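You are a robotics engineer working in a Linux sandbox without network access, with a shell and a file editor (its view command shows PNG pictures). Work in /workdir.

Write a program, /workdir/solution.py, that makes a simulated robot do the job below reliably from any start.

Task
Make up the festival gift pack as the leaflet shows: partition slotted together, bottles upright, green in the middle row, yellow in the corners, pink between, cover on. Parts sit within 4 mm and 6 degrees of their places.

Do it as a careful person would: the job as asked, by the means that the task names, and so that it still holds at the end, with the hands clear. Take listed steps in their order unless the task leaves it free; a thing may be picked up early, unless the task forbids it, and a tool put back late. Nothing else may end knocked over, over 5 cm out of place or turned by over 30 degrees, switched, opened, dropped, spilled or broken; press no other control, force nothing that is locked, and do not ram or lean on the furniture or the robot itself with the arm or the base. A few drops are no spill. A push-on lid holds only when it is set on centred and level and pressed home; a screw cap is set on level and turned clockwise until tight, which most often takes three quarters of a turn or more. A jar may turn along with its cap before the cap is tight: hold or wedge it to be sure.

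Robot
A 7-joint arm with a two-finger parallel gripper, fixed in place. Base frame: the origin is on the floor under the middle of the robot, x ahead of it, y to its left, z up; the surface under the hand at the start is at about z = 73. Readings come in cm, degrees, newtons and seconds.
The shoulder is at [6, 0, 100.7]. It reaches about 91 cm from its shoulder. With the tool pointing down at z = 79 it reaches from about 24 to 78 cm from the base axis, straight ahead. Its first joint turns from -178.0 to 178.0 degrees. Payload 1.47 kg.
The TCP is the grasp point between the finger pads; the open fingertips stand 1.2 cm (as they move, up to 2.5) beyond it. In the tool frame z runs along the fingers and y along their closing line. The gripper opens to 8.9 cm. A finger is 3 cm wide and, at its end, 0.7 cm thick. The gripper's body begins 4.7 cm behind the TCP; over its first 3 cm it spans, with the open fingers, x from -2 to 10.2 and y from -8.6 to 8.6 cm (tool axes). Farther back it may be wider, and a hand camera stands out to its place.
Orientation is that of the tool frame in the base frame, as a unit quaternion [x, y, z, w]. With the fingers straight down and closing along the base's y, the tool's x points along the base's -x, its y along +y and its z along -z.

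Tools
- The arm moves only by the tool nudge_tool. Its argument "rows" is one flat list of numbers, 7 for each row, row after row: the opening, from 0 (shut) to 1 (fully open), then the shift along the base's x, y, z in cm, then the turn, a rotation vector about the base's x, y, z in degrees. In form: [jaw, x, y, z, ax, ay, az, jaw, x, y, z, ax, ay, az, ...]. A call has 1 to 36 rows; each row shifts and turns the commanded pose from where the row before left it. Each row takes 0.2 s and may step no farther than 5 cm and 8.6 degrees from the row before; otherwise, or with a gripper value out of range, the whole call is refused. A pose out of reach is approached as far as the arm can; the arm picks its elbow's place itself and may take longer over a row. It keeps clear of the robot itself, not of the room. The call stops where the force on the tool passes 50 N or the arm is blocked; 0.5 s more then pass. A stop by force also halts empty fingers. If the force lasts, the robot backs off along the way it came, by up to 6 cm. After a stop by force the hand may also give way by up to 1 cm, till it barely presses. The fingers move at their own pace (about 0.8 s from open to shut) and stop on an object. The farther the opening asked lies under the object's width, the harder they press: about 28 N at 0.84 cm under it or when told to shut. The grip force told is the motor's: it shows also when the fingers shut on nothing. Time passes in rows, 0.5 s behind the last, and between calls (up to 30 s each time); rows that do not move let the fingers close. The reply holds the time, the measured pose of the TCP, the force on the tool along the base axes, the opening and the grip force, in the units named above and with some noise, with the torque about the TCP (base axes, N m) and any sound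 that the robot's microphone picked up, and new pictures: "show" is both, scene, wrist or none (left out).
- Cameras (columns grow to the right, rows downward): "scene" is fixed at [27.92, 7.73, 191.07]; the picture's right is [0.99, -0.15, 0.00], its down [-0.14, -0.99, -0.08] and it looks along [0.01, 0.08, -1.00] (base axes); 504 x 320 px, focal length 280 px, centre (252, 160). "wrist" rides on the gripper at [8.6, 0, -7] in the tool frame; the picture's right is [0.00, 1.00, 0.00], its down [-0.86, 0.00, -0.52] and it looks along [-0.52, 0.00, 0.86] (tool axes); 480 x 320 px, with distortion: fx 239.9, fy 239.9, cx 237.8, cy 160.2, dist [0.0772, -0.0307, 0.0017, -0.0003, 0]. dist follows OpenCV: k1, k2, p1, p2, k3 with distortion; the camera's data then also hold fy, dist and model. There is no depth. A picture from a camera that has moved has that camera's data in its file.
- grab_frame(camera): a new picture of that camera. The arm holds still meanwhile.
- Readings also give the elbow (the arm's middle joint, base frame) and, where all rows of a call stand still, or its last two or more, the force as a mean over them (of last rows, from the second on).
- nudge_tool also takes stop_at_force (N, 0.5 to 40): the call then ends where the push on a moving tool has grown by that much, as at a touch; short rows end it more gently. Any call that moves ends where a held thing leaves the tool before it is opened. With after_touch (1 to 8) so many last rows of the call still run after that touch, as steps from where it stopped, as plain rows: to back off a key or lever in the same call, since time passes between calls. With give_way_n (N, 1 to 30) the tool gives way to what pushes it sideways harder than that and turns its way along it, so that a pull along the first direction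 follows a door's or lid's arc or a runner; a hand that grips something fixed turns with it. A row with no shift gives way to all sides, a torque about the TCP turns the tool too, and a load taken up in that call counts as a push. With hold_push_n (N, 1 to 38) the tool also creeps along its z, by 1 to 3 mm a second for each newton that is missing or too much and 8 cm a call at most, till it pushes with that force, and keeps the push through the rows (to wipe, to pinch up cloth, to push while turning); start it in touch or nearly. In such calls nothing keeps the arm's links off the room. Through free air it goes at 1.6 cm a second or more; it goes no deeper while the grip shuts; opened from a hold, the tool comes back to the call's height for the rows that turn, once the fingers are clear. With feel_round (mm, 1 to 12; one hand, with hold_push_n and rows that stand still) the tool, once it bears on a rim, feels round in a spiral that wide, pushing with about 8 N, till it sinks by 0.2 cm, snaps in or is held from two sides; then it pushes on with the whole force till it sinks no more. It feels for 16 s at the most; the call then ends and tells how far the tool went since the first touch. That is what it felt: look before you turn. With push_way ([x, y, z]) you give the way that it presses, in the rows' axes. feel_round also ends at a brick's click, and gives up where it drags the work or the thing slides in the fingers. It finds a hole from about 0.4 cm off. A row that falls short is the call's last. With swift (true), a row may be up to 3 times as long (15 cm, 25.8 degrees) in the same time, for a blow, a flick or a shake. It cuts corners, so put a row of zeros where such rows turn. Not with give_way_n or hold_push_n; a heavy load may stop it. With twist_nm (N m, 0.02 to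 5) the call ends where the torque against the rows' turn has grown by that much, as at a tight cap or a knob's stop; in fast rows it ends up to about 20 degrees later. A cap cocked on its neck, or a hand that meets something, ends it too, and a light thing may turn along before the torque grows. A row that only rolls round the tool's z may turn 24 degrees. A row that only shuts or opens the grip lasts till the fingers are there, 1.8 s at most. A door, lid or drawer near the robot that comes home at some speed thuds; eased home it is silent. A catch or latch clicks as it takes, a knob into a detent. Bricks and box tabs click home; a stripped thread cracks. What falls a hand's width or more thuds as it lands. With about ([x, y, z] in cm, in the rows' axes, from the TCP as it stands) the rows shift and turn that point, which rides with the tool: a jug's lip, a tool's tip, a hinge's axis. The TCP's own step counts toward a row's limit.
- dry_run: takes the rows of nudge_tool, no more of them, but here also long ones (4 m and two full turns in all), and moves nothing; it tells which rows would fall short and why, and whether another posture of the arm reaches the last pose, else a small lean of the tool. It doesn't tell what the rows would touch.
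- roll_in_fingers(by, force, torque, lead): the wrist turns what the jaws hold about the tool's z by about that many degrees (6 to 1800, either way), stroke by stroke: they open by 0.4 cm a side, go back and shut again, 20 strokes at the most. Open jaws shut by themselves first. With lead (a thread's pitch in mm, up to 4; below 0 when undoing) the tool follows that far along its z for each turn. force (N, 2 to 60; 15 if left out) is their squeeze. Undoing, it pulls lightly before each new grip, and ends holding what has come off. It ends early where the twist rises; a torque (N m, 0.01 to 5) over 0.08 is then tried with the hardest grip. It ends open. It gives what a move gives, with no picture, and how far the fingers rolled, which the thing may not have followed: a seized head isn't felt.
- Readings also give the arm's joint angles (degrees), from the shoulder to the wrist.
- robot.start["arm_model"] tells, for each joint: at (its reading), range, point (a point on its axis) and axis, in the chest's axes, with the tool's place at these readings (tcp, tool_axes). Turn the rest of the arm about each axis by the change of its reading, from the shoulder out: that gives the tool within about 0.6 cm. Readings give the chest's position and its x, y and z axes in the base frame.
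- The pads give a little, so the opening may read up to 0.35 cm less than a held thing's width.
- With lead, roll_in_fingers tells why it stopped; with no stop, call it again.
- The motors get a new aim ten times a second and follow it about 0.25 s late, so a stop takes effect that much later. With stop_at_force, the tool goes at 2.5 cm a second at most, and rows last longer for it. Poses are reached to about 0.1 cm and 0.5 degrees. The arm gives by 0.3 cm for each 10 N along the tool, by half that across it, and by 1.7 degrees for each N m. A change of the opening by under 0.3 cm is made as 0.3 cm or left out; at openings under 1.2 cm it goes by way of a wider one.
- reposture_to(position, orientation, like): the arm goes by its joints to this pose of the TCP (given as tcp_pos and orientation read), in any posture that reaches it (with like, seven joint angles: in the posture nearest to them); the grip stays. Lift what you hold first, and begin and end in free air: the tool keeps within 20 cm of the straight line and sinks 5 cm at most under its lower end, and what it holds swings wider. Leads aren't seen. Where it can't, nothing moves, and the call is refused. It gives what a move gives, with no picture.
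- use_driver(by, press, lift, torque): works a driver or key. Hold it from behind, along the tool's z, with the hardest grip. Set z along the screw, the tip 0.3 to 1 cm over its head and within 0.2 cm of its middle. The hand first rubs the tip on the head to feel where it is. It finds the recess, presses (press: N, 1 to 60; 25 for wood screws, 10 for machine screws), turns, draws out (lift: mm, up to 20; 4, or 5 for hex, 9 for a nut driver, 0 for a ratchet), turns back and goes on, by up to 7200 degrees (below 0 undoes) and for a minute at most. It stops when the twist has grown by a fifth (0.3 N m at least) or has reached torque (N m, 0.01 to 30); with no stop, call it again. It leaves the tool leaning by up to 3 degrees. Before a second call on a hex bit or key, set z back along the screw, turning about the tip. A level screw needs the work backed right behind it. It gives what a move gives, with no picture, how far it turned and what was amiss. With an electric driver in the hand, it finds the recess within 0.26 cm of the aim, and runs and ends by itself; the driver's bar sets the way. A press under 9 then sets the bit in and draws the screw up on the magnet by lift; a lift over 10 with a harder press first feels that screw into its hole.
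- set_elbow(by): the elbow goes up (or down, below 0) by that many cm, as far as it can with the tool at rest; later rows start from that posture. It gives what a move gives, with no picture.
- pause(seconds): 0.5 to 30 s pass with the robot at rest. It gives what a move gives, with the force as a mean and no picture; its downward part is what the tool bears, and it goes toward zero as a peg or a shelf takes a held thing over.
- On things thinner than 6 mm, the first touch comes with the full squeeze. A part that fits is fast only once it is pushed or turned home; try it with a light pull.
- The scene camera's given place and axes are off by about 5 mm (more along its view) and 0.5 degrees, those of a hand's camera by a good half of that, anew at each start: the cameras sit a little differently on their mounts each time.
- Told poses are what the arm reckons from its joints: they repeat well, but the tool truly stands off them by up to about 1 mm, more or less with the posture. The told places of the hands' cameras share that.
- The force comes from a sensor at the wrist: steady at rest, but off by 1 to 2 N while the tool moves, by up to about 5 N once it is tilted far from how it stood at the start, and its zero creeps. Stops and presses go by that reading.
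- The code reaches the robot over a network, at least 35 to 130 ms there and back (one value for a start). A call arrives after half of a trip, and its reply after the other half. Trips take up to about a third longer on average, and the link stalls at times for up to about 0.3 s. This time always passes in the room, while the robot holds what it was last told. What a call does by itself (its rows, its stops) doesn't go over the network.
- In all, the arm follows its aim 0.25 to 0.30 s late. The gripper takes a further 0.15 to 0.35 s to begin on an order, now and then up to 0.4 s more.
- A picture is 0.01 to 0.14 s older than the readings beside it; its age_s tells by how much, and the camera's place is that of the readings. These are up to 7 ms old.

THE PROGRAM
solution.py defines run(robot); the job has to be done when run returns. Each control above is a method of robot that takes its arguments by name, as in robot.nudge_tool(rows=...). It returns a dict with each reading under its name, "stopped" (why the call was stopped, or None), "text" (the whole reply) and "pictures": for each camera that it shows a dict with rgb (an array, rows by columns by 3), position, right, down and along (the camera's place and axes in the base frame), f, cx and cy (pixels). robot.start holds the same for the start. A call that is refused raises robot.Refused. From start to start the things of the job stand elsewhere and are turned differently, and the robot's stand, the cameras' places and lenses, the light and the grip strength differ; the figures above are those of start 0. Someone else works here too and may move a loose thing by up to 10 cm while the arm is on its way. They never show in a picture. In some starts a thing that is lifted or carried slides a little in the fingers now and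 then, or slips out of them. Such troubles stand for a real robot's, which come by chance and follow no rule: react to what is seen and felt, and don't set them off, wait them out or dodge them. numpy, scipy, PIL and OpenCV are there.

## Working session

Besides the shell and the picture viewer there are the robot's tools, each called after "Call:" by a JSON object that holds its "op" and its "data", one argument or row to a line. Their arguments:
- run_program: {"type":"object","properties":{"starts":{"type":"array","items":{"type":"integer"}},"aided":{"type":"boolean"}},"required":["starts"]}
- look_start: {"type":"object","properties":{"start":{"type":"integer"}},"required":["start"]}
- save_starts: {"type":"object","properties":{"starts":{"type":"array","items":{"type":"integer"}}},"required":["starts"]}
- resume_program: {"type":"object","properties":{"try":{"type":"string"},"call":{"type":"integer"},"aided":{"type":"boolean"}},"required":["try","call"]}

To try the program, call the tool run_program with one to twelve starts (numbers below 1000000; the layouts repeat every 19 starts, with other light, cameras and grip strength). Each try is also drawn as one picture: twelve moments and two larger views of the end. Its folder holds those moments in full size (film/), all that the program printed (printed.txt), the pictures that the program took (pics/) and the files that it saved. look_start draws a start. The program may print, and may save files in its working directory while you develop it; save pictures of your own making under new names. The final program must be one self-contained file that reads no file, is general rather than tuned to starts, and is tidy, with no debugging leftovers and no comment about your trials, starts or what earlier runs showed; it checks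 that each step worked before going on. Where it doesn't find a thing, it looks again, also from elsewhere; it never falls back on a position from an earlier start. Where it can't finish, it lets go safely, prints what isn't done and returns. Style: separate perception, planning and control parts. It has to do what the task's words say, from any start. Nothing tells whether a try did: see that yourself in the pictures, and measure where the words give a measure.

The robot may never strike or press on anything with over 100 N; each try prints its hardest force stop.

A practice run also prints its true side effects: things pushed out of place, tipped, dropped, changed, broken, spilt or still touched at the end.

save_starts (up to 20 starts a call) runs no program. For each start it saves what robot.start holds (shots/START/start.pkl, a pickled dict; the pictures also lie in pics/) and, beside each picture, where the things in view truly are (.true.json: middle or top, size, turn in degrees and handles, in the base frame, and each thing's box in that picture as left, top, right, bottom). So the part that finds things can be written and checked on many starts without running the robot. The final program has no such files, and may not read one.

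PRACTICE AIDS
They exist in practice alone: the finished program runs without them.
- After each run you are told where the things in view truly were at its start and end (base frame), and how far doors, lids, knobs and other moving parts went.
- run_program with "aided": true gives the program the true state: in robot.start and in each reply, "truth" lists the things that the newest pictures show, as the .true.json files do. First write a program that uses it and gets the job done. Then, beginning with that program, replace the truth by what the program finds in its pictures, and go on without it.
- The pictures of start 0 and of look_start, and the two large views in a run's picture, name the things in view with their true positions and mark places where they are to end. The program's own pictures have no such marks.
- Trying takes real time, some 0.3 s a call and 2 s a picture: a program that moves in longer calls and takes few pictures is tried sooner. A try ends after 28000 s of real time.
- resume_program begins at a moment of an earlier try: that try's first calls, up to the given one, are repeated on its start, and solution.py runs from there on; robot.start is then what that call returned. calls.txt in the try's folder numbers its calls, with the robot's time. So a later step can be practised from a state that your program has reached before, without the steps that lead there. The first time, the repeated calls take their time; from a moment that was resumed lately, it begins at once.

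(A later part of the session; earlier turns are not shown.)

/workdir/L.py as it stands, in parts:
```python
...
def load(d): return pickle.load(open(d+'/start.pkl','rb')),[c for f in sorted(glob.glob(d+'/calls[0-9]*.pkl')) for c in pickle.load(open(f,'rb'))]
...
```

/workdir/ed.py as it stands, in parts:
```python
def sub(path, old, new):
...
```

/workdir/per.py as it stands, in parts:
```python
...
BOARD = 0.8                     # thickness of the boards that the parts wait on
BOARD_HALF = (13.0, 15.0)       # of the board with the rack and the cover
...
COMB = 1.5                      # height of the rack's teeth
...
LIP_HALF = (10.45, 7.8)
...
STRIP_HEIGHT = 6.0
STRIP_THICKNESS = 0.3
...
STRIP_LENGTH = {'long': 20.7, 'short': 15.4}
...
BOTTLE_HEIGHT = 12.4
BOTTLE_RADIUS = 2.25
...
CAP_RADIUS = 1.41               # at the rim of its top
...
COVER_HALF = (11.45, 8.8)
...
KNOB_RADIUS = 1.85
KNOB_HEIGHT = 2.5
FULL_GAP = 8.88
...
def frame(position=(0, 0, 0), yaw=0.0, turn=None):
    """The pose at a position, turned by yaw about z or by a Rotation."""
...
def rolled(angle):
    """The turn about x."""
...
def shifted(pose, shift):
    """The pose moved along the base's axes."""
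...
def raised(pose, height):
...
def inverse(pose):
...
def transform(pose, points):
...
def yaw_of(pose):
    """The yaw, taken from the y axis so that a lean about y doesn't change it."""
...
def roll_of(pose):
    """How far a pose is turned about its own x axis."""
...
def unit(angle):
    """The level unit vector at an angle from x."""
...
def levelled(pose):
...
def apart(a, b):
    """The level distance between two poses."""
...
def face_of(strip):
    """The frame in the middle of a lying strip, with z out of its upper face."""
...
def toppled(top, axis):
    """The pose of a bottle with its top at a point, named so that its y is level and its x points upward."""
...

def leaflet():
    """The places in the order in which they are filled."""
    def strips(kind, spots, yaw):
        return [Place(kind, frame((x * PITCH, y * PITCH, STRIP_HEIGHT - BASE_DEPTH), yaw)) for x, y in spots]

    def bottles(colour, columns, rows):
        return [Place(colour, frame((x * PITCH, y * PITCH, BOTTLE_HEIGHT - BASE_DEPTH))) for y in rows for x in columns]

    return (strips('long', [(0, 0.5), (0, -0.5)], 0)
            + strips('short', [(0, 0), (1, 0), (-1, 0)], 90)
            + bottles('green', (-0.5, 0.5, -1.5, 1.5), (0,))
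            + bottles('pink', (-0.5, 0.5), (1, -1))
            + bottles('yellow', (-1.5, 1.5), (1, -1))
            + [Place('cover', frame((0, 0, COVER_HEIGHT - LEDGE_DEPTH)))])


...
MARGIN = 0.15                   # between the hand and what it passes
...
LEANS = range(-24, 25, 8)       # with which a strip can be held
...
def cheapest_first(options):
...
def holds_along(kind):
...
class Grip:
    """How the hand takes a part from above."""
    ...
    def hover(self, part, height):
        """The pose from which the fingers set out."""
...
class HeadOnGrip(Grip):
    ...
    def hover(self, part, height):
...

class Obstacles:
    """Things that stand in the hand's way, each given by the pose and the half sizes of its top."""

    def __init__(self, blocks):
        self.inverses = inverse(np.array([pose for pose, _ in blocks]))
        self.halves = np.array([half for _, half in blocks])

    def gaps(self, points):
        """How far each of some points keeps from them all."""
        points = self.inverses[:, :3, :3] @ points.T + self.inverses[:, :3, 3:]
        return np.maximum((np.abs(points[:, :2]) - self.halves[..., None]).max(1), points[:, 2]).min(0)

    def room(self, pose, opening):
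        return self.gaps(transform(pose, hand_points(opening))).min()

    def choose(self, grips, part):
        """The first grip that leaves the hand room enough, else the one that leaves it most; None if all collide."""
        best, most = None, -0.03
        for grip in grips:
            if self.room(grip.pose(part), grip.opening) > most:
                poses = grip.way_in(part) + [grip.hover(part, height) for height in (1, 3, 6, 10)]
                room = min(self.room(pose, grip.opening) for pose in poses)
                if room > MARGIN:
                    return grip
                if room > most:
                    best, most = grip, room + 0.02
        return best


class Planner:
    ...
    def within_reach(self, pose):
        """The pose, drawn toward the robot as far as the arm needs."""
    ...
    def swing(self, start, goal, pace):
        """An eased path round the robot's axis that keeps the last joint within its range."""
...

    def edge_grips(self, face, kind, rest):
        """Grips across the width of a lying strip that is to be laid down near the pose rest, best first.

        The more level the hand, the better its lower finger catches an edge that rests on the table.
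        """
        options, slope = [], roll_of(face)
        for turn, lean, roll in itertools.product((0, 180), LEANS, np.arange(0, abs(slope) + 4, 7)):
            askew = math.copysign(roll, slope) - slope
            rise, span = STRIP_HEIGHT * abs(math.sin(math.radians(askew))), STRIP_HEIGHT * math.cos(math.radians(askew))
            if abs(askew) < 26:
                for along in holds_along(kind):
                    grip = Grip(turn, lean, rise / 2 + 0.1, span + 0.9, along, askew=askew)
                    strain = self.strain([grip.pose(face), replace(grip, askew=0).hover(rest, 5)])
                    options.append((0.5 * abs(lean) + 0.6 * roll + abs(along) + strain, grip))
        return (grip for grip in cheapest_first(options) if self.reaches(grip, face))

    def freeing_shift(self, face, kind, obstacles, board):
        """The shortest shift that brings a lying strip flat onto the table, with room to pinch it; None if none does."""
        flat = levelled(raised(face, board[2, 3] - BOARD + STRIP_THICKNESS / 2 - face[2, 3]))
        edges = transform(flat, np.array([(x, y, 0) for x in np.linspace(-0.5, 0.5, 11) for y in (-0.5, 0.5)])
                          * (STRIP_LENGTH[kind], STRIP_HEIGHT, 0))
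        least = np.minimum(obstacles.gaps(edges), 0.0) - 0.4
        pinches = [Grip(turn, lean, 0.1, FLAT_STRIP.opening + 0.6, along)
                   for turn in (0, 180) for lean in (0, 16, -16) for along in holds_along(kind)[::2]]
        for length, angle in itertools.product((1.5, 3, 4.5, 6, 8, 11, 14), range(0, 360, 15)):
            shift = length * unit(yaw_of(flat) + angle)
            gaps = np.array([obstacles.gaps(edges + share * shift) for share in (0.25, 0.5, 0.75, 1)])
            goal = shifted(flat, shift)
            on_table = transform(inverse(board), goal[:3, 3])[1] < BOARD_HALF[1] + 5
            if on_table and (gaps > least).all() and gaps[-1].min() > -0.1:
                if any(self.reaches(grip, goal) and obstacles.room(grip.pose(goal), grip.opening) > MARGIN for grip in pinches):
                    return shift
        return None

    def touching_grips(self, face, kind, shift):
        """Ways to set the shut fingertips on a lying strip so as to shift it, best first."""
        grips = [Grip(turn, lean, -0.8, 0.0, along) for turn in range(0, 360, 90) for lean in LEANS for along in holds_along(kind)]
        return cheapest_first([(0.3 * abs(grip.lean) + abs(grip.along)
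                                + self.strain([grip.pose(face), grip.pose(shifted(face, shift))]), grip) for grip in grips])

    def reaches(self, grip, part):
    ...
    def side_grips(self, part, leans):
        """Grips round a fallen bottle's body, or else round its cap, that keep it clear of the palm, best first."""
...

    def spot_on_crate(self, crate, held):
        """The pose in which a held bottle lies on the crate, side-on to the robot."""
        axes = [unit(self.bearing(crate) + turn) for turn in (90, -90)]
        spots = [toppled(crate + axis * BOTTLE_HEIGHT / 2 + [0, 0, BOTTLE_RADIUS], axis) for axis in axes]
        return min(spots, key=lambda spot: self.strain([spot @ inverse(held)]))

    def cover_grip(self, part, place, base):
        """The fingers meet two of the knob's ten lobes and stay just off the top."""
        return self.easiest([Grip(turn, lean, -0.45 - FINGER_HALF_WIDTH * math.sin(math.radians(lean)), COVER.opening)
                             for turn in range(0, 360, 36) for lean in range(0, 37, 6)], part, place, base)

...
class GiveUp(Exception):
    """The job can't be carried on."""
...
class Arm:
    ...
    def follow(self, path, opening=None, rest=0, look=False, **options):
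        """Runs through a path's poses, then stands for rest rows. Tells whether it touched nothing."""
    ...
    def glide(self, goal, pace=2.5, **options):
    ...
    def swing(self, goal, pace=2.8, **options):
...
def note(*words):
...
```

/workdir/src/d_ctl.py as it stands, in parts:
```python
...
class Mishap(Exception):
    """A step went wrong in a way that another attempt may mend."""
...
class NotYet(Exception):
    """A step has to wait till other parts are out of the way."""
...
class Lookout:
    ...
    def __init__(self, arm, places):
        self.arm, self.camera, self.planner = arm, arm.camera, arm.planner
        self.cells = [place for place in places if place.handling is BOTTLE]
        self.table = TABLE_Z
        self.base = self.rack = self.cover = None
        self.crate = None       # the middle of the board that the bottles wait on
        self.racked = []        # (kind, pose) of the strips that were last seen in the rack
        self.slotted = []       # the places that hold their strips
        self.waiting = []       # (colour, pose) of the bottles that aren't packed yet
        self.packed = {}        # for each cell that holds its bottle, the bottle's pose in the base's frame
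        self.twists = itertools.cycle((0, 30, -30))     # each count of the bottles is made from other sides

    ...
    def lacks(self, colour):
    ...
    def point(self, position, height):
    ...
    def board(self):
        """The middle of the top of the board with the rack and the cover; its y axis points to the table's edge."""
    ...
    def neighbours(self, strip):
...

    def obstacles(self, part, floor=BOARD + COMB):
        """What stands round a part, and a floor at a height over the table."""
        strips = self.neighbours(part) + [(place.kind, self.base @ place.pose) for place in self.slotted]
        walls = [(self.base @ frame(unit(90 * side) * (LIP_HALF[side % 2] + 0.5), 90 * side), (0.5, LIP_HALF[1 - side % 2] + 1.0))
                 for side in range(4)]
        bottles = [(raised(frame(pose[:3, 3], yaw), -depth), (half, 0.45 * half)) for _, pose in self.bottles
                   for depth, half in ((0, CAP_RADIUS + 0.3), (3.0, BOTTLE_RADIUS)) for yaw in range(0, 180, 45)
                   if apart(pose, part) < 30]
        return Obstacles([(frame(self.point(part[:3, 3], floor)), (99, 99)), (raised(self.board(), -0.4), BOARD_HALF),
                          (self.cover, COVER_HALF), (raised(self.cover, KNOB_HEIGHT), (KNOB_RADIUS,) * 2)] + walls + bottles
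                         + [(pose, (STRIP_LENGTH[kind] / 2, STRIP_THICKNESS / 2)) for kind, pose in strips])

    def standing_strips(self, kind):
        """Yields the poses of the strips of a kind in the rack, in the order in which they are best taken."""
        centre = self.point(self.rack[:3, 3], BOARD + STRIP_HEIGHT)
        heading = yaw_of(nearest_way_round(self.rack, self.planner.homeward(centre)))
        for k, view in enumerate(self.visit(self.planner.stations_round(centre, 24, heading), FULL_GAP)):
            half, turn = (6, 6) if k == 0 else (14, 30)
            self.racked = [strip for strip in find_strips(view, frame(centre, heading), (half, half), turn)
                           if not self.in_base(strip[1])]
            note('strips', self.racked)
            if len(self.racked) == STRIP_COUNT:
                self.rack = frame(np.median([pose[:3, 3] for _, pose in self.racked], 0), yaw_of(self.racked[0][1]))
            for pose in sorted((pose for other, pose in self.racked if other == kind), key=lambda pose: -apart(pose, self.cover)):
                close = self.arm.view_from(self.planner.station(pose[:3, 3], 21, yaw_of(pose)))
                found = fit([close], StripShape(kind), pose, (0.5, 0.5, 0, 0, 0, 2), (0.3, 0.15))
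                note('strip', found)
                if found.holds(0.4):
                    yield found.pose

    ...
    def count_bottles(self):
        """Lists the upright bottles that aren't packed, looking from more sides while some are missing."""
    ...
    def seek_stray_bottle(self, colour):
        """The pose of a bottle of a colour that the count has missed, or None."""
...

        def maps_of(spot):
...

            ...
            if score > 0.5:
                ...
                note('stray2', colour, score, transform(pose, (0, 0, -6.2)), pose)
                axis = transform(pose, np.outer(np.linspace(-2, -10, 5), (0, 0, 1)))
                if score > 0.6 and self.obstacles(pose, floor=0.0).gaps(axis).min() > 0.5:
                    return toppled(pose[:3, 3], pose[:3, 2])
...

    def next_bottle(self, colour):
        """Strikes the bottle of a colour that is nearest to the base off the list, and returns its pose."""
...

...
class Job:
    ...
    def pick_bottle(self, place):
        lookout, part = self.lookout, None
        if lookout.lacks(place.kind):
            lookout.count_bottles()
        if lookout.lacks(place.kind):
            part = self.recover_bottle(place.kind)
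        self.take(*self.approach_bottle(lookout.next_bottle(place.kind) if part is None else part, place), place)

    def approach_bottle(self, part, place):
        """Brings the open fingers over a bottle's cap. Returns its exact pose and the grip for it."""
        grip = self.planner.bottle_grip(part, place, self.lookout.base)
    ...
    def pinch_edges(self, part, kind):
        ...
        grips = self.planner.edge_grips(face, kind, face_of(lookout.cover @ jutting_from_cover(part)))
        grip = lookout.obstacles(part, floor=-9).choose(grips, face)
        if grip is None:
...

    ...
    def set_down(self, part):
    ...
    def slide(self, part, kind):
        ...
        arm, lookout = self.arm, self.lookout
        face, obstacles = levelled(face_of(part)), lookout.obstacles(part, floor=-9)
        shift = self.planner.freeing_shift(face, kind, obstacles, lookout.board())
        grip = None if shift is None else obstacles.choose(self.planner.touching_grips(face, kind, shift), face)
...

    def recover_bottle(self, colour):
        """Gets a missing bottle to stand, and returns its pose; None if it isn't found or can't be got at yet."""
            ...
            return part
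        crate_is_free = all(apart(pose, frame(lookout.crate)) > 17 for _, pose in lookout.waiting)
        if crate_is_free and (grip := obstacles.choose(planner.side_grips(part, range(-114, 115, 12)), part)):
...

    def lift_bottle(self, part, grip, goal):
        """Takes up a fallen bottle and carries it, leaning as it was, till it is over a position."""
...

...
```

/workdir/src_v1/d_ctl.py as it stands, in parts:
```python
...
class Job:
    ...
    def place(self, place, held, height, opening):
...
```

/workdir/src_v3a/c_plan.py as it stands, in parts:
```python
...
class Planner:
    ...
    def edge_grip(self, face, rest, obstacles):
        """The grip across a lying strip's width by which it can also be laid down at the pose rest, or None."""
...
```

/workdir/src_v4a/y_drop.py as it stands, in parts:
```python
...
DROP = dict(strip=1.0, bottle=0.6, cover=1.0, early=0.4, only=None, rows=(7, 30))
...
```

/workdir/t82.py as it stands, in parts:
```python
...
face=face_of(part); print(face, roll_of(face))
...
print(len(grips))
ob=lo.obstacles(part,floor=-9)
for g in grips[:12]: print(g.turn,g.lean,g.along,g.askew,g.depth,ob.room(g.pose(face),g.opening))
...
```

```bash
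cd /workdir && cat > e_tmp.py <<'E'
from ed import *
# ---- strips on the cover
span(C,'    def edge_grips(self, face, kind, rest):','    def touching_grips','''    def edge_grips(self, face, kind, rest):
        """Grips across the width of a lying strip that is to be laid down near the pose rest, best first.

        The more level the hand, the better its lower finger catches an edge that rests on the table.
        """
        options = []
        for turn, lean, roll in itertools.product((0, 180), LEANS, range(-49, 50, 7)):
            askew = roll - roll_of(face)
            if abs(askew) < 26:
                for along in holds_along(kind):
                    grip = edge_grip(turn, lean, along, askew)
                    strain = self.strain([grip.pose(face), replace(grip, askew=0).hover(rest, 5)])
                    options.append((0.5 * abs(lean) + 0.6 * abs(roll) + abs(along) + strain, grip))
        return (grip for grip in cheapest_first(options) if self.reaches(grip, face))

    def freeing_shift(self, face, kind, obstacles, bed):
        """The shortest shift that brings a lying strip flat onto its bed, with room to pinch it; None if none does."""
        top, half = bed
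        flat = levelled(raised(face, top[2, 3] + STRIP_THICKNESS / 2 - face[2, 3]))
        edges = transform(flat, np.array([(x, y, 0) for x in np.linspace(-0.5, 0.5, 11) for y in (-0.5, 0.5)])
                          * (STRIP_LENGTH[kind], STRIP_HEIGHT, 0))
        least = np.minimum(obstacles.gaps(edges), 0.0) - 0.4
        pinches = [edge_grip(turn, lean, along, askew, play=1.5) for turn in (0, 180) for along in holds_along(kind)[::2]
                   for lean, askew in ((0, 0), (16, 0), (-16, 0), (0, 21), (0, -21))]
        for length, angle in itertools.product((1.5, 3, 4.5, 6, 8, 11, 14), range(0, 360, 15)):
            shift = length * unit(yaw_of(flat) + angle)
            gaps = np.array([obstacles.gaps(edges + share * shift) for share in (0.25, 0.5, 0.75, 1)])
            goal = shifted(flat, shift)
            borne = (np.abs(transform(inverse(top), goal[:3, 3])[:2]) < np.subtract(half, 0.8)).all()
            if borne and (gaps > least).all() and gaps[-1].min() > -0.1:
                if any(self.reaches(grip, goal) and obstacles.room(grip.pose(goal), grip.opening) > MARGIN for grip in pinches):
                    return shift
        return None

''')
sub(C,'''class Obstacles:
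''','''def edge_grip(turn, lean, along, askew, play=0.9):
    """A grip across the width of a lying strip, in the frame of its face."""
    span, rise, _ = STRIP_HEIGHT * unit(abs(askew))
    return Grip(turn, lean, rise / 2 + 0.1, span + play, along, askew=askew)


class Obstacles:
''')
span(D,'    def obstacles(self, part, floor=BOARD + COMB):','    def standing_strips','''    def bears(self, strip):
        """Whether a strip lies on the cover."""
        return (np.abs(transform(inverse(self.cover), face_of(strip)[:3, 3])) < (*COVER_HALF, 0.7)).all()

    def bed(self, strip):
        """The pose and the half sizes of the top on which a lying strip can be slid about."""
        if self.bears(strip):
            return self.cover, COVER_HALF
        return self.board() @ frame((0, BOARD_HALF[1] - 44, -BOARD)), (99, 50)

    def obstacles(self, part, floor=BOARD + COMB, sunk=0.0):
        """What stands round a part, with a floor at a height over the table and the cover sunk by some way."""
        strips = self.neighbours(part) + [(place.kind, self.base @ place.pose) for place in self.slotted]
        walls = [(self.base @ frame(unit(90 * side) * (LIP_HALF[side % 2] + 0.5), 90 * side), (0.5, LIP_HALF[1 - side % 2] + 1.0))
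                 for side in range(4)]
        bottles = [(raised(frame(pose[:3, 3], yaw), -depth), (half, 0.45 * half)) for _, pose in self.bottles
                   for depth, half in ((0, CAP_RADIUS + 0.3), (3.0, BOTTLE_RADIUS)) for yaw in range(0, 180, 45)
                   if apart(pose, part) < 30]
        return Obstacles([(frame(self.point(part[:3, 3], floor)), (99, 99)), (raised(self.board(), -0.4), BOARD_HALF),
                          (raised(self.cover, -sunk), COVER_HALF), (raised(self.cover, KNOB_HEIGHT), (KNOB_RADIUS,) * 2)]
                         + walls + bottles + [(pose, (STRIP_LENGTH[kind] / 2, STRIP_THICKNESS / 2)) for kind, pose in strips])

    def obstacles_over_bed(self, strip):
        """What stands round a lying strip, for fingers that feel their way down to what it lies on."""
        return self.obstacles(strip, floor=-1.0, sunk=0.8 * self.bears(strip))

''')
sub(D,'grip = lookout.obstacles(part, floor=-9).choose(grips, face)','grip = lookout.obstacles_over_bed(part).choose(grips, face)')
sub(D,'levelled(face_of(part)), lookout.obstacles(part, floor=-9)','levelled(face_of(part)), lookout.obstacles_over_bed(part)')
sub(D,'obstacles, lookout.board())','obstacles, lookout.bed(part))')
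# ---- bottles
span(C,'    def spot_on_crate(self, crate, held):','    def cover_grip','''    def spot_on_crate(self, crate, obstacles, grip):
        """A pose in which a bottle can be laid on the crate, side-on to the robot and clear of the others; or None."""
        bearing, options = self.bearing(crate), []
        for turn, x, y in itertools.product((90, -90), (0, 4, -4, 8, -8), (0, 4, -4)):
            axis, middle = unit(bearing + turn), transform(frame(crate, bearing), (x, y, BOTTLE_RADIUS))
            spot = toppled(middle + axis * BOTTLE_HEIGHT / 2, axis)
            if obstacles.gaps(axis_of(spot)).min() > BOTTLE_RADIUS + 2 and obstacles.room(grip.pose(spot), FULL_GAP) > 1.5:
                options.append((0.3 * math.hypot(x, y) + self.strain([grip.pose(spot)]), spot))
        return next(iter(cheapest_first(options)), None)

''')
sub(C,'''def leaflet():''','''def axis_of(bottle, margin=0.0):
    """Points along a bottle's axis, from a margin under its top to a margin over its foot."""
    return transform(bottle, np.outer(np.linspace(margin, BOTTLE_HEIGHT - margin, 7), (0, 0, -1)))


def leaflet():''')
sub(D,'''                axis = transform(pose, np.outer(np.linspace(-2, -10, 5), (0, 0, 1)))
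                if score > 0.6 and self.obstacles(pose, floor=0.0).gaps(axis).min() > 0.5:''','''                if score > 0.6 and self.obstacles(pose, floor=0.0).gaps(axis_of(pose, 2.0)).min() > 0.5:''')
sub(D,'''        self.twists = itertools''','''        self.fallen = {}        # for a colour, the pose of a bottle that lies where it can't be got at yet
        self.twists = itertools''')
sub(D,'''    def next_bottle(self, colour):''','''    def is_blocked(self, cell):
        """Whether a fallen bottle lies over a cell."""
        seat = self.base @ cell.pose
        return any(apart(frame(point), seat) < 2 * BOTTLE_RADIUS and point[2] > self.base[2, 3]
                   for pose in self.fallen.values() for point in axis_of(pose))

    def next_bottle(self, colour):''')
sub(D,'''        lookout, part = self.lookout, None
        if lookout.lacks(place.kind):
            lookout.count_bottles()
        if lookout.lacks(place.kind):
            part = self.recover_bottle(place.kind)
''','''        lookout, part = self.lookout, None
        lookout.fallen.pop(place.kind, None)
        if lookout.lacks(place.kind):
            lookout.count_bottles()
        if lookout.lacks(place.kind):
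            part = self.recover_bottle(place.kind)
        if lookout.is_blocked(place):
            raise NotYet('a fallen bottle lies over the cell')
''')
span(D,'        crate_is_free = all(','    def lift_bottle','''        crate = lookout.point(lookout.crate, BOARD)
        if grip := obstacles.choose(planner.side_grips(part, range(-114, 115, 12)), part):
            spot = planner.spot_on_crate(crate, lookout.obstacles(frame(crate), floor=-9), grip)
            if spot is not None:
                self.lift_bottle(part, grip, crate)
                self.set_down(spot)
                raise Mishap('the fallen bottle had to be laid on the crate first')
        lookout.fallen[colour] = part
        return None

''')
E
python e_tmp.py && ./build.sh && grep -n "def set_down" -A10 src/d_ctl.py && sed -i 's/ob=lo.obstacles(part,floor=-9)/ob=lo.obstacles_over_bed(part); print(lo.bears(part))/' t82.py && python t82.py | sed -n 9,24p
```

```text
764:    def set_down(self, part):
765-        arm = self.arm
766-        seat = part @ inverse(arm.load.held)
767-        arm.swing(self.planner.within_reach(raised(seat, 5)), 2.0, rest=2)
768-        if not arm.touches(raised(seat, 1.5), 4.0) and not arm.touches(raised(seat, -1.5), 4.0, 0.25):
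769-            raise Mishap('there is nothing to set the part on')
770-        note('laid', (arm.pose - seat)[:3, 3], separation(arm.pose, seat)[1], arm.reply['joint angles'])
771-        arm.let_go()
772-        return part
773-
774-    def make_room(self, part, kind):
406
True
0 8 9.45 -25.886396104286128 1.4097645746833019 -0.7976750078176309
0 16 5.670000000000001 -25.886396104286128 1.4097645746833019 -1.321186399593941
0 24 1.8900000000000015 -25.886396104286128 1.4097645746833019 -1.8888251020351987
180 -8 9.45 -25.886396104286128 1.4097645746833019 -0.7976750078176309
0 16 7.56 -25.886396104286128 1.4097645746833019 -1.1447182611924553
0 24 3.780000000000001 -25.886396104286128 1.4097645746833019 -1.6476381597945569
180 -16 5.670000000000001 -25.886396104286128 1.4097645746833019 -1.321186399593941
0 8 7.56 -18.886396104286128 1.0710783322039308 -0.6219577813187271
180 -16 7.56 -25.886396104286128 1.4097645746833019 -1.1447182611924553
0 24 0.0 -25.886396104286128 1.4097645746833019 -2.0606783857120696
0 16 3.780000000000001 -18.886396104286128 1.0710783322039308 -1.0993071665345582
0 16 3.780000000000001 -25.886396104286128 1.4097645746833019 -1.5577584871099823
Grip(turn=0, lean=24, depth=np.float64(0.7179155484592675), opening=np.float64(6.771347502906734), along=np.float64(-5.669999999999999), aside=0.0, askew=-11.886396104286128, lead_in=())
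[(np.float64(-4.7), np.float64(-3.3)), (np.float64(-4.2), np.float64(-2.8)), (np.float64(-4.5), np.float64(-3.1)), (np.float64(-5.1), np.float64(-3.6)), (np.float64(-5.8), np.float64(-4.4)), (np.float64(-7.3), np.float64(-5.9)), (np.float64(-5.6), np.float64(-4.3)), (np.float64(-7.6), np.float64(-6.2)), (np.float64(-10.2), np.float64(-8.9))]
```

```bash
cd /workdir && cat src/x_exp.py; cat > src/x_cov.py <<'E'
    def run(s):
        DROP.update(only=[])
        s.dropped = set()
        super().run()
    def pick_bottle(s, place):
        raise GiveUp('strips only')
    def put(s, place):
        k = s.places.index(place); rnd = s.arm.robot.rnd; arm = s.arm
        if k in (0, 2, 3) and k not in s.dropped:
            s.dropped.add(k)
            spot = s.lookout.cover @ frame((rnd.uniform(-8, 8), COVER_HALF[1] - rnd.uniform(0.5, 3.5), STRIP_HEIGHT + rnd.uniform(1, 4)), rnd.uniform(-20, 20)) @ rolled(rnd.uniform(4, 12))
            pose = min((spot @ frame(yaw=y) @ inverse(arm.load.held) for y in (0, 180)), key=lambda p: s.planner.strain([p]))
            arm.swing(s.planner.within_reach(raised(pose, 3)), 2.0); arm.glide(s.planner.within_reach(pose), rest=2)
            arm.load = None
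            arm.follow([arm.aim], 3.0, rest=5)
            note('DROPPED', spot)
            raise Mishap('dropped on purpose')
        super().put(place)
E
./build.sh drop 5 src/x_cov.py; python - <<'E'
import json,glob,numpy as np
for s in range(19):
    f=glob.glob(f'/workdir/shots/{s}/**/*scene*.true.json',recursive=True)
    if not f: continue
    T=json.load(open(f[0])); T=T if isinstance(T,list) else T.get('things',T)
    c=[t for t in T if 'cover' in t['name']]
    print(s,[round(float(np.hypot(t['centre'][0]-6,t['centre'][1]))) for t in c],end='; ')
E
```

```text
    def run(s):
        DROP.update(strip=1.0, early=0.6)
        L = s.lookout
        L.survey(); L.calibrate(); L.seek_cover()
        while s.to_do[0].handling is STRIP:
            s.fill(s.to_do[0])
    def pick_fallen_strip(s, place):
        note('TRUTH', [(t['name'][:5], t['centre'], t['yaw'], t['tilt']) for t in s.arm.reply['truth'] if t['tilt'] > 4.5 and 'eaflet' not in t['name']])
        return super().pick_fallen_strip(place)
0 [66]; 1 [79]; 2 [57]; 3 [81]; 4 [65]; 5 [72]; 6 [66]; 7 [69]; 8 [73]; 9 [73]; 10 [65]; 11 [62]; 12 [76]; 13 [76]; 14 [78]; 15 [70]; 16 [77]; 17 [63]; 18 [70]; 
```

Call:
{"op": "run_program", "data": {
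  "starts": [3,1,14,12,8,0],
  "aided": true
}}

```text
start 3: the program ran to its end; ended at 586 s after 244 calls; force stops 0; side effects: none; picture: runs/045_start3/film.png
truly, at the start (base frame, cm): gift pack base middle [32.9, 51.5, 76.0], turned 107.0 degrees; gift pack cover middle [14.8, 80.3, 79.5], turned -39.0 degrees; long partition strip middle [6.6, 70.1, 76.8], turned -39.0 degrees; long partition strip middle [8.0, 71.9, 76.8], turned -39.0 degrees; short partition strip middle [2.3, 64.7, 76.8], turned -39.0 degrees; short partition strip middle [3.7, 66.5, 76.8], turned -39.0 degrees; short partition strip middle [5.2, 68.3, 76.8], turned -39.0 degrees; mango sherbet bottle middle [44.6, 20.2, 80.0], turned 20.0 degrees; rose sherbet bottle middle [50.6, 13.6, 80.0], turned 57.0 degrees; rose sherbet bottle middle [56.5, 18.4, 80.0], turned 39.0 degrees; mango sherbet bottle middle [51.4, 24.6, 80.0], turned 48.0 degrees; khus sherbet bottle middle [40.4, 26.0, 80.0], turned 12.0 degrees; khus sherbet bottle middle [46.3, 30.8, 80.0], turned 57.0 degrees; khus sherbet bottle middle [52.2, 35.6, 80.0], turned 39.0 degrees; khus sherbet bottle middle [56.5, 40.9, 80.0], turned -122.0 degrees; mango sherbet bottle middle [57.1, 31.4, 80.0], turned -140.0 degrees
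truly, at the end (base frame, cm): gift pack base middle [32.9, 51.5, 76.0], turned 107.0 degrees; gift pack cover middle [15.2, 82.1, 79.5], turned -37.0 degrees; long partition strip middle [35.4, 52.2, 76.8], turned -73.0 degrees; long partition strip middle [30.4, 50.7, 76.8], turned -73.0 degrees; short partition strip middle [32.9, 51.4, 76.8], turned -163.0 degrees; short partition strip middle [34.4, 46.4, 76.8], turned -163.0 degrees; short partition strip middle [31.3, 56.4, 76.8], turned -163.0 degrees; mango sherbet bottle middle [44.6, 20.2, 80.0], turned 20.0 degrees; rose sherbet bottle middle [50.6, 13.6, 80.0], turned 57.0 degrees; rose sherbet bottle middle [56.5, 18.4, 80.0], turned 39.0 degrees; mango sherbet bottle middle [51.4, 24.6, 80.0], turned 48.0 degrees; khus sherbet bottle middle [40.4, 26.0, 80.0], turned 12.0 degrees; khus sherbet bottle middle [46.3, 30.8, 80.0], turned 57.0 degrees; khus sherbet bottle middle [52.2, 35.6, 80.0], turned 39.0 degrees; khus sherbet bottle middle [56.5, 40.9, 80.0], turned -122.0 degrees; mango sherbet bottle middle [57.1, 31.4, 80.0], turned -140.0 degrees
long strip: dropped on purpose
short strip: dropped on purpose
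short strip: dropped on purpose
Stopped: strips only.
Not put in place: green bottle, green bottle, green bottle, green bottle, pink bottle, pink bottle, pink bottle, pink bottle, yellow bottle, yellow bottle, yellow bottle, yellow bottle, cover

start 1: the program ran to its end; ended at 520 s after 208 calls; force stops 0; side effects: none; picture: runs/045_start1/film.png
truly, at the start (base frame, cm): gift pack base middle [30.6, 48.5, 76.0], turned -130.0 degrees; gift pack cover middle [13.9, 79.0, 79.5], turned -44.0 degrees; long partition strip middle [4.9, 69.5, 76.8], turned -44.0 degrees; long partition strip middle [6.5, 71.2, 76.8], turned -44.0 degrees; short partition strip middle [0.1, 64.5, 76.8], turned -44.0 degrees; short partition strip middle [1.7, 66.2, 76.8], turned -44.0 degrees; short partition strip middle [3.3, 67.9, 76.8], turned -44.0 degrees; mango sherbet bottle middle [45.9, 14.9, 80.0], turned 66.0 degrees; rose sherbet bottle middle [52.5, 8.5, 80.0], turned -124.0 degrees; rose sherbet bottle middle [56.8, 13.4, 80.0], turned 39.0 degrees; mango sherbet bottle middle [51.8, 19.7, 80.0], turned 48.0 degrees; khus sherbet bottle middle [40.9, 21.2, 80.0], turned 12.0 degrees; khus sherbet bottle middle [46.8, 25.9, 80.0], turned 57.0 degrees; khus sherbet bottle middle [52.8, 30.6, 80.0], turned 39.0 degrees; khus sherbet bottle middle [58.7, 35.4, 80.0], turned 21.0 degrees; mango sherbet bottle middle [57.8, 24.4, 80.0], turned 30.0 degrees
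truly, at the end (base frame, cm): gift pack base middle [30.5, 48.4, 76.0], turned -130.0 degrees; gift pack cover middle [12.1, 84.7, 79.5], turned -38.0 degrees; long partition strip middle [28.5, 50.1, 76.8], turned -130.0 degrees; long partition strip middle [32.6, 46.8, 76.8], turned -130.0 degrees; short partition strip middle [8.6, 68.5, 77.7], turned -46.0 degrees; short partition strip middle [3.5, 67.8, 76.8], turned -38.0 degrees; short partition strip middle [4.8, 69.4, 76.8], turned -38.0 degrees; mango sherbet bottle middle [45.9, 14.9, 80.0], turned 66.0 degrees; rose sherbet bottle middle [52.5, 8.5, 80.0], turned -124.0 degrees; rose sherbet bottle middle [56.8, 13.4, 80.0], turned 39.0 degrees; mango sherbet bottle middle [51.8, 19.7, 80.0], turned 48.0 degrees; khus sherbet bottle middle [46.8, 25.9, 80.0], turned 57.0 degrees; khus sherbet bottle middle [52.8, 30.6, 80.0], turned 39.0 degrees; khus sherbet bottle middle [58.7, 35.4, 80.0], turned 21.0 degrees; mango sherbet bottle middle [57.8, 24.4, 80.0], turned 30.0 degrees; rose sherbet bottle middle [62.8, 18.1, 80.0], turned 21.0 degrees
long strip: dropped on purpose
long strip: there is nothing to set the part on
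short strip: dropped on purpose
short strip: the fingers had no room round the fallen strip
Stopped: a strip has fallen where the fingers cannot get round it.
Not put in place: short strip, short strip, short strip, green bottle, green bottle, green bottle, green bottle, pink bottle, pink bottle, pink bottle, pink bottle, yellow bottle, yellow bottle, yellow bottle, yellow bottle, cover

start 14: the program ran to its end; ended at 228 s after 89 calls; force stops 0; side effects: none; picture: runs/045_start14/film.png
truly, at the start (base frame, cm): gift pack base middle [39.4, 47.6, 76.0], turned 153.0 degrees; gift pack cover middle [16.1, 77.6, 79.5], turned -48.0 degrees; long partition strip middle [6.4, 68.8, 76.8], turned -48.0 degrees; long partition strip middle [8.1, 70.3, 76.8], turned -48.0 degrees; short partition strip middle [1.3, 64.1, 76.8], turned -48.0 degrees; short partition strip middle [3.0, 65.7, 76.8], turned -48.0 degrees; short partition strip middle [4.7, 67.2, 76.8], turned -48.0 degrees; mango sherbet bottle middle [49.8, 14.3, 80.0], turned 70.0 degrees; rose sherbet bottle middle [56.0, 9.8, 80.0], turned -131.0 degrees; rose sherbet bottle middle [60.9, 13.7, 80.0], turned 43.0 degrees; mango sherbet bottle middle [55.4, 19.5, 80.0], turned 52.0 degrees; khus sherbet bottle middle [44.3, 20.1, 80.0], turned 16.0 degrees; khus sherbet bottle middle [49.9, 25.3, 80.0], turned 61.0 degrees; khus sherbet bottle middle [55.4, 30.5, 80.0], turned 43.0 degrees; khus sherbet bottle middle [60.9, 35.8, 80.0], turned 25.0 degrees; mango sherbet bottle middle [60.9, 24.7, 80.0], turned 34.0 degrees
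truly, at the end (base frame, cm): gift pack base middle [39.4, 47.6, 76.0], turned 153.0 degrees; gift pack cover middle [12.7, 81.3, 79.5], turned -48.0 degrees; long partition strip middle [6.8, 69.0, 77.5], turned -48.0 degrees; long partition strip middle [8.2, 70.3, 76.8], turned -48.0 degrees; short partition strip middle [1.3, 64.1, 76.8], turned -48.0 degrees; short partition strip middle [3.0, 65.7, 76.8], turned -48.0 degrees; short partition strip middle [4.7, 67.2, 76.8], turned -48.0 degrees; mango sherbet bottle middle [49.8, 14.3, 80.0], turned 70.0 degrees; rose sherbet bottle middle [56.0, 9.8, 80.0], turned -131.0 degrees; rose sherbet bottle middle [60.9, 13.7, 80.0], turned 43.0 degrees; mango sherbet bottle middle [55.4, 19.5, 80.0], turned 52.0 degrees; khus sherbet bottle middle [44.3, 20.1, 80.0], turned 16.0 degrees; khus sherbet bottle middle [49.9, 25.3, 80.0], turned 61.0 degrees; khus sherbet bottle middle [55.4, 30.5, 80.0], turned 43.0 degrees; khus sherbet bottle middle [60.9, 35.8, 80.0], turned 25.0 degrees; mango sherbet bottle middle [60.9, 24.7, 80.0], turned 34.0 degrees
long strip: dropped on purpose
long strip: the fingers had no room round the fallen strip
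Stopped: a strip has fallen where the fingers cannot get round it.
Not put in place: long strip, long strip, short strip, short strip, short strip, green bottle, green bottle, green bottle, green bottle, pink bottle, pink bottle, pink bottle, pink bottle, yellow bottle, yellow bottle, yellow bottle, yellow bottle, cover

start 12: the program ran to its end; ended at 1763 s after 564 calls; force stops 0; side effects: none; picture: runs/045_start12/film.png
truly, at the start (base frame, cm): gift pack base middle [35.6, 47.2, 76.0], turned -163.0 degrees; gift pack cover middle [21.2, 74.5, 79.5], turned -50.0 degrees; long partition strip middle [11.2, 66.1, 76.8], turned -50.0 degrees; long partition strip middle [13.0, 67.5, 76.8], turned -50.0 degrees; short partition strip middle [5.9, 61.6, 76.8], turned -50.0 degrees; short partition strip middle [7.7, 63.1, 76.8], turned -50.0 degrees; short partition strip middle [9.4, 64.6, 76.8], turned -50.0 degrees; mango sherbet bottle middle [45.9, 17.7, 80.0], turned 81.0 degrees; rose sherbet bottle middle [52.4, 10.6, 80.0], turned -129.0 degrees; rose sherbet bottle middle [58.4, 17.2, 80.0], turned 38.0 degrees; mango sherbet bottle middle [53.5, 23.5, 80.0], turned 47.0 degrees; khus sherbet bottle middle [42.6, 25.1, 80.0], turned 11.0 degrees; khus sherbet bottle middle [48.6, 29.8, 80.0], turned 56.0 degrees; khus sherbet bottle middle [54.6, 34.5, 80.0], turned 38.0 degrees; khus sherbet bottle middle [60.6, 39.1, 80.0], turned 20.0 degrees; mango sherbet bottle middle [59.5, 28.2, 80.0], turned 29.0 degrees
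truly, at the end (base frame, cm): gift pack base middle [35.6, 47.2, 76.0], turned -163.0 degrees; gift pack cover middle [18.1, 78.3, 79.5], turned -49.0 degrees; long partition strip middle [34.8, 49.7, 76.8], turned -163.0 degrees; long partition strip middle [24.1, 79.2, 82.9], turned -98.0 degrees; short partition strip middle [6.0, 61.6, 76.8], turned -49.0 degrees; short partition strip middle [7.8, 63.1, 76.8], turned -49.0 degrees; short partition strip middle [9.5, 64.6, 76.8], turned -49.0 degrees; mango sherbet bottle middle [45.9, 17.7, 80.0], turned 81.0 degrees; rose sherbet bottle middle [52.4, 10.6, 80.0], turned -129.0 degrees; rose sherbet bottle middle [58.4, 17.2, 80.0], turned 38.0 degrees; mango sherbet bottle middle [53.5, 23.5, 80.0], turned 47.0 degrees; khus sherbet bottle middle [42.6, 25.1, 80.0], turned 11.0 degrees; khus sherbet bottle middle [48.6, 29.8, 80.0], turned 56.0 degrees; khus sherbet bottle middle [54.6, 34.5, 80.0], turned 38.0 degrees; khus sherbet bottle middle [60.6, 39.1, 80.0], turned 20.0 degrees; mango sherbet bottle middle [59.5, 28.2, 80.0], turned 29.0 degrees
long strip: dropped on purpose
long strip: the fingers had no room round the fallen strip
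long strip: no long strip stands free in the rack
long strip: no long strip stands free in the rack
long strip: no long strip stands free in the rack
long strip: no long strip stands free in the rack
long strip: no long strip stands free in the rack
long strip: no long strip stands free in the rack
long strip: no long strip stands free in the rack
long strip: no long strip stands free in the rack
long strip: no long strip stands free in the rack
long strip: no long strip stands free in the rack
Stopped: the long strip could not be put in its place.
Not put in place: long strip, short strip, short strip, short strip, green bottle, green bottle, green bottle, green bottle, pink bottle, pink bottle, pink bottle, pink bottle, yellow bottle, yellow bottle, yellow bottle, yellow bottle, cover

start 8: the program ran to its end; ended at 731 s after 287 calls; force stops 0; side effects: none; picture: runs/045_start8/film.png
truly, at the start (base frame, cm): gift pack base middle [56.9, 15.6, 76.0], turned -16.0 degrees; gift pack cover middle [61.3, 47.9, 79.5], turned 79.0 degrees; long partition strip middle [47.6, 46.3, 76.8], turned -102.0 degrees; long partition strip middle [49.9, 45.8, 76.8], turned -102.0 degrees; short partition strip middle [40.9, 47.7, 76.8], turned -102.0 degrees; short partition strip middle [43.1, 47.2, 76.8], turned -102.0 degrees; short partition strip middle [45.4, 46.7, 76.8], turned -102.0 degrees; mango sherbet bottle middle [41.8, -11.6, 80.0], turned 20.0 degrees; rose sherbet bottle middle [40.9, -19.6, 80.0], turned 11.0 degrees; rose sherbet bottle middle [48.5, -20.5, 80.0], turned -7.0 degrees; mango sherbet bottle middle [49.4, -12.5, 80.0], turned 2.0 degrees; khus sherbet bottle middle [42.8, -3.7, 80.0], turned -34.0 degrees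; khus sherbet bottle middle [50.3, -4.6, 80.0], turned 11.0 degrees; khus sherbet bottle middle [57.9, -5.4, 80.0], turned -7.0 degrees; khus sherbet bottle middle [65.4, -6.3, 80.0], turned -25.0 degrees; mango sherbet bottle middle [56.9, -13.4, 80.0], turned -16.0 degrees
truly, at the end (base frame, cm): gift pack base middle [57.0, 15.6, 76.0], turned -16.0 degrees; gift pack cover middle [60.5, 47.7, 79.5], turned 78.0 degrees; long partition strip middle [57.7, 18.1, 76.8], turned -16.0 degrees; long partition strip middle [56.2, 13.1, 76.8], turned 164.0 degrees; short partition strip middle [56.9, 15.6, 76.8], turned 74.0 degrees; short partition strip middle [62.0, 14.1, 76.8], turned 74.0 degrees; short partition strip middle [51.8, 17.0, 76.8], turned -106.0 degrees; mango sherbet bottle middle [41.8, -11.6, 80.0], turned 20.0 degrees; rose sherbet bottle middle [40.9, -19.6, 80.0], turned 11.0 degrees; rose sherbet bottle middle [48.5, -20.5, 80.0], turned -7.0 degrees; mango sherbet bottle middle [49.4, -12.5, 80.0], turned 2.0 degrees; khus sherbet bottle middle [42.8, -3.7, 80.0], turned -34.0 degrees; khus sherbet bottle middle [50.3, -4.6, 80.0], turned 11.0 degrees; khus sherbet bottle middle [57.9, -5.4, 80.0], turned -7.0 degrees; khus sherbet bottle middle [65.4, -6.3, 80.0], turned -25.0 degrees; mango sherbet bottle middle [56.9, -13.4, 80.0], turned -16.0 degrees
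long strip: dropped on purpose
short strip: dropped on purpose
short strip: dropped on purpose
Stopped: strips only.
Not put in place: green bottle, green bottle, green bottle, green bottle, pink bottle, pink bottle, pink bottle, pink bottle, yellow bottle, yellow bottle, yellow bottle, yellow bottle, cover

start 0: the program ran to its end; ended at 424 s after 163 calls; force stops 0; side effects: none; picture: runs/045_start0/film.png
truly, at the start (base frame, cm): gift pack base middle [31.3, 34.1, 76.0], turned 71.0 degrees; gift pack cover middle [16.3, 65.4, 79.5], turned -38.0 degrees; long partition strip middle [8.3, 55.0, 76.8], turned -38.0 degrees; long partition strip middle [9.7, 56.8, 76.8], turned -38.0 degrees; short partition strip middle [4.1, 49.6, 76.8], turned -38.0 degrees; short partition strip middle [5.5, 51.4, 76.8], turned -38.0 degrees; short partition strip middle [6.9, 53.2, 76.8], turned -38.0 degrees; mango sherbet bottle middle [49.2, 1.7, 80.0], turned 72.0 degrees; rose sherbet bottle middle [54.8, -4.0, 80.0], turned 63.0 degrees; rose sherbet bottle middle [60.3, 1.3, 80.0], turned 45.0 degrees; mango sherbet bottle middle [54.6, 7.0, 80.0], turned 54.0 degrees; khus sherbet bottle middle [41.6, 7.7, 80.0], turned -62.0 degrees; khus sherbet bottle middle [48.9, 14.6, 80.0], turned 51.0 degrees; khus sherbet bottle middle [54.5, 18.0, 80.0], turned 45.0 degrees; khus sherbet bottle middle [59.9, 23.4, 80.0], turned 27.0 degrees; mango sherbet bottle middle [60.1, 12.3, 80.0], turned 36.0 degrees
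truly, at the end (base frame, cm): gift pack base middle [31.3, 34.1, 76.0], turned 71.0 degrees; gift pack cover middle [16.5, 65.6, 79.5], turned -38.0 degrees; short partition strip middle [15.1, 62.4, 84.2], turned -28.0 degrees; short partition strip middle [5.5, 51.4, 76.8], turned -38.0 degrees; short partition strip middle [6.9, 53.2, 76.8], turned -38.0 degrees; mango sherbet bottle middle [49.2, 1.7, 80.0], turned 72.0 degrees; rose sherbet bottle middle [54.8, -4.0, 80.0], turned 63.0 degrees; rose sherbet bottle middle [60.3, 1.3, 80.0], turned 45.0 degrees; mango sherbet bottle middle [54.6, 7.0, 80.0], turned 54.0 degrees; khus sherbet bottle middle [41.6, 7.7, 80.0], turned -62.0 degrees; khus sherbet bottle middle [48.9, 14.6, 80.0], turned 51.0 degrees; khus sherbet bottle middle [54.5, 18.0, 80.0], turned 45.0 degrees; khus sherbet bottle middle [59.9, 23.4, 80.0], turned 27.0 degrees; mango sherbet bottle middle [60.1, 12.3, 80.0], turned 36.0 degrees; rose sherbet bottle middle [63.6, 6.6, 80.0], turned -55.0 degrees; rose sherbet bottle middle [71.1, 12.0, 80.0], turned 72.0 degrees
long strip: dropped on purpose
short strip: dropped on purpose
Stopped: a strip has fallen where the fingers cannot get round it.
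Not put in place: short strip, short strip, short strip, green bottle, green bottle, green bottle, green bottle, pink bottle, pink bottle, pink bottle, pink bottle, yellow bottle, yellow bottle, yellow bottle, yellow bottle, cover
```

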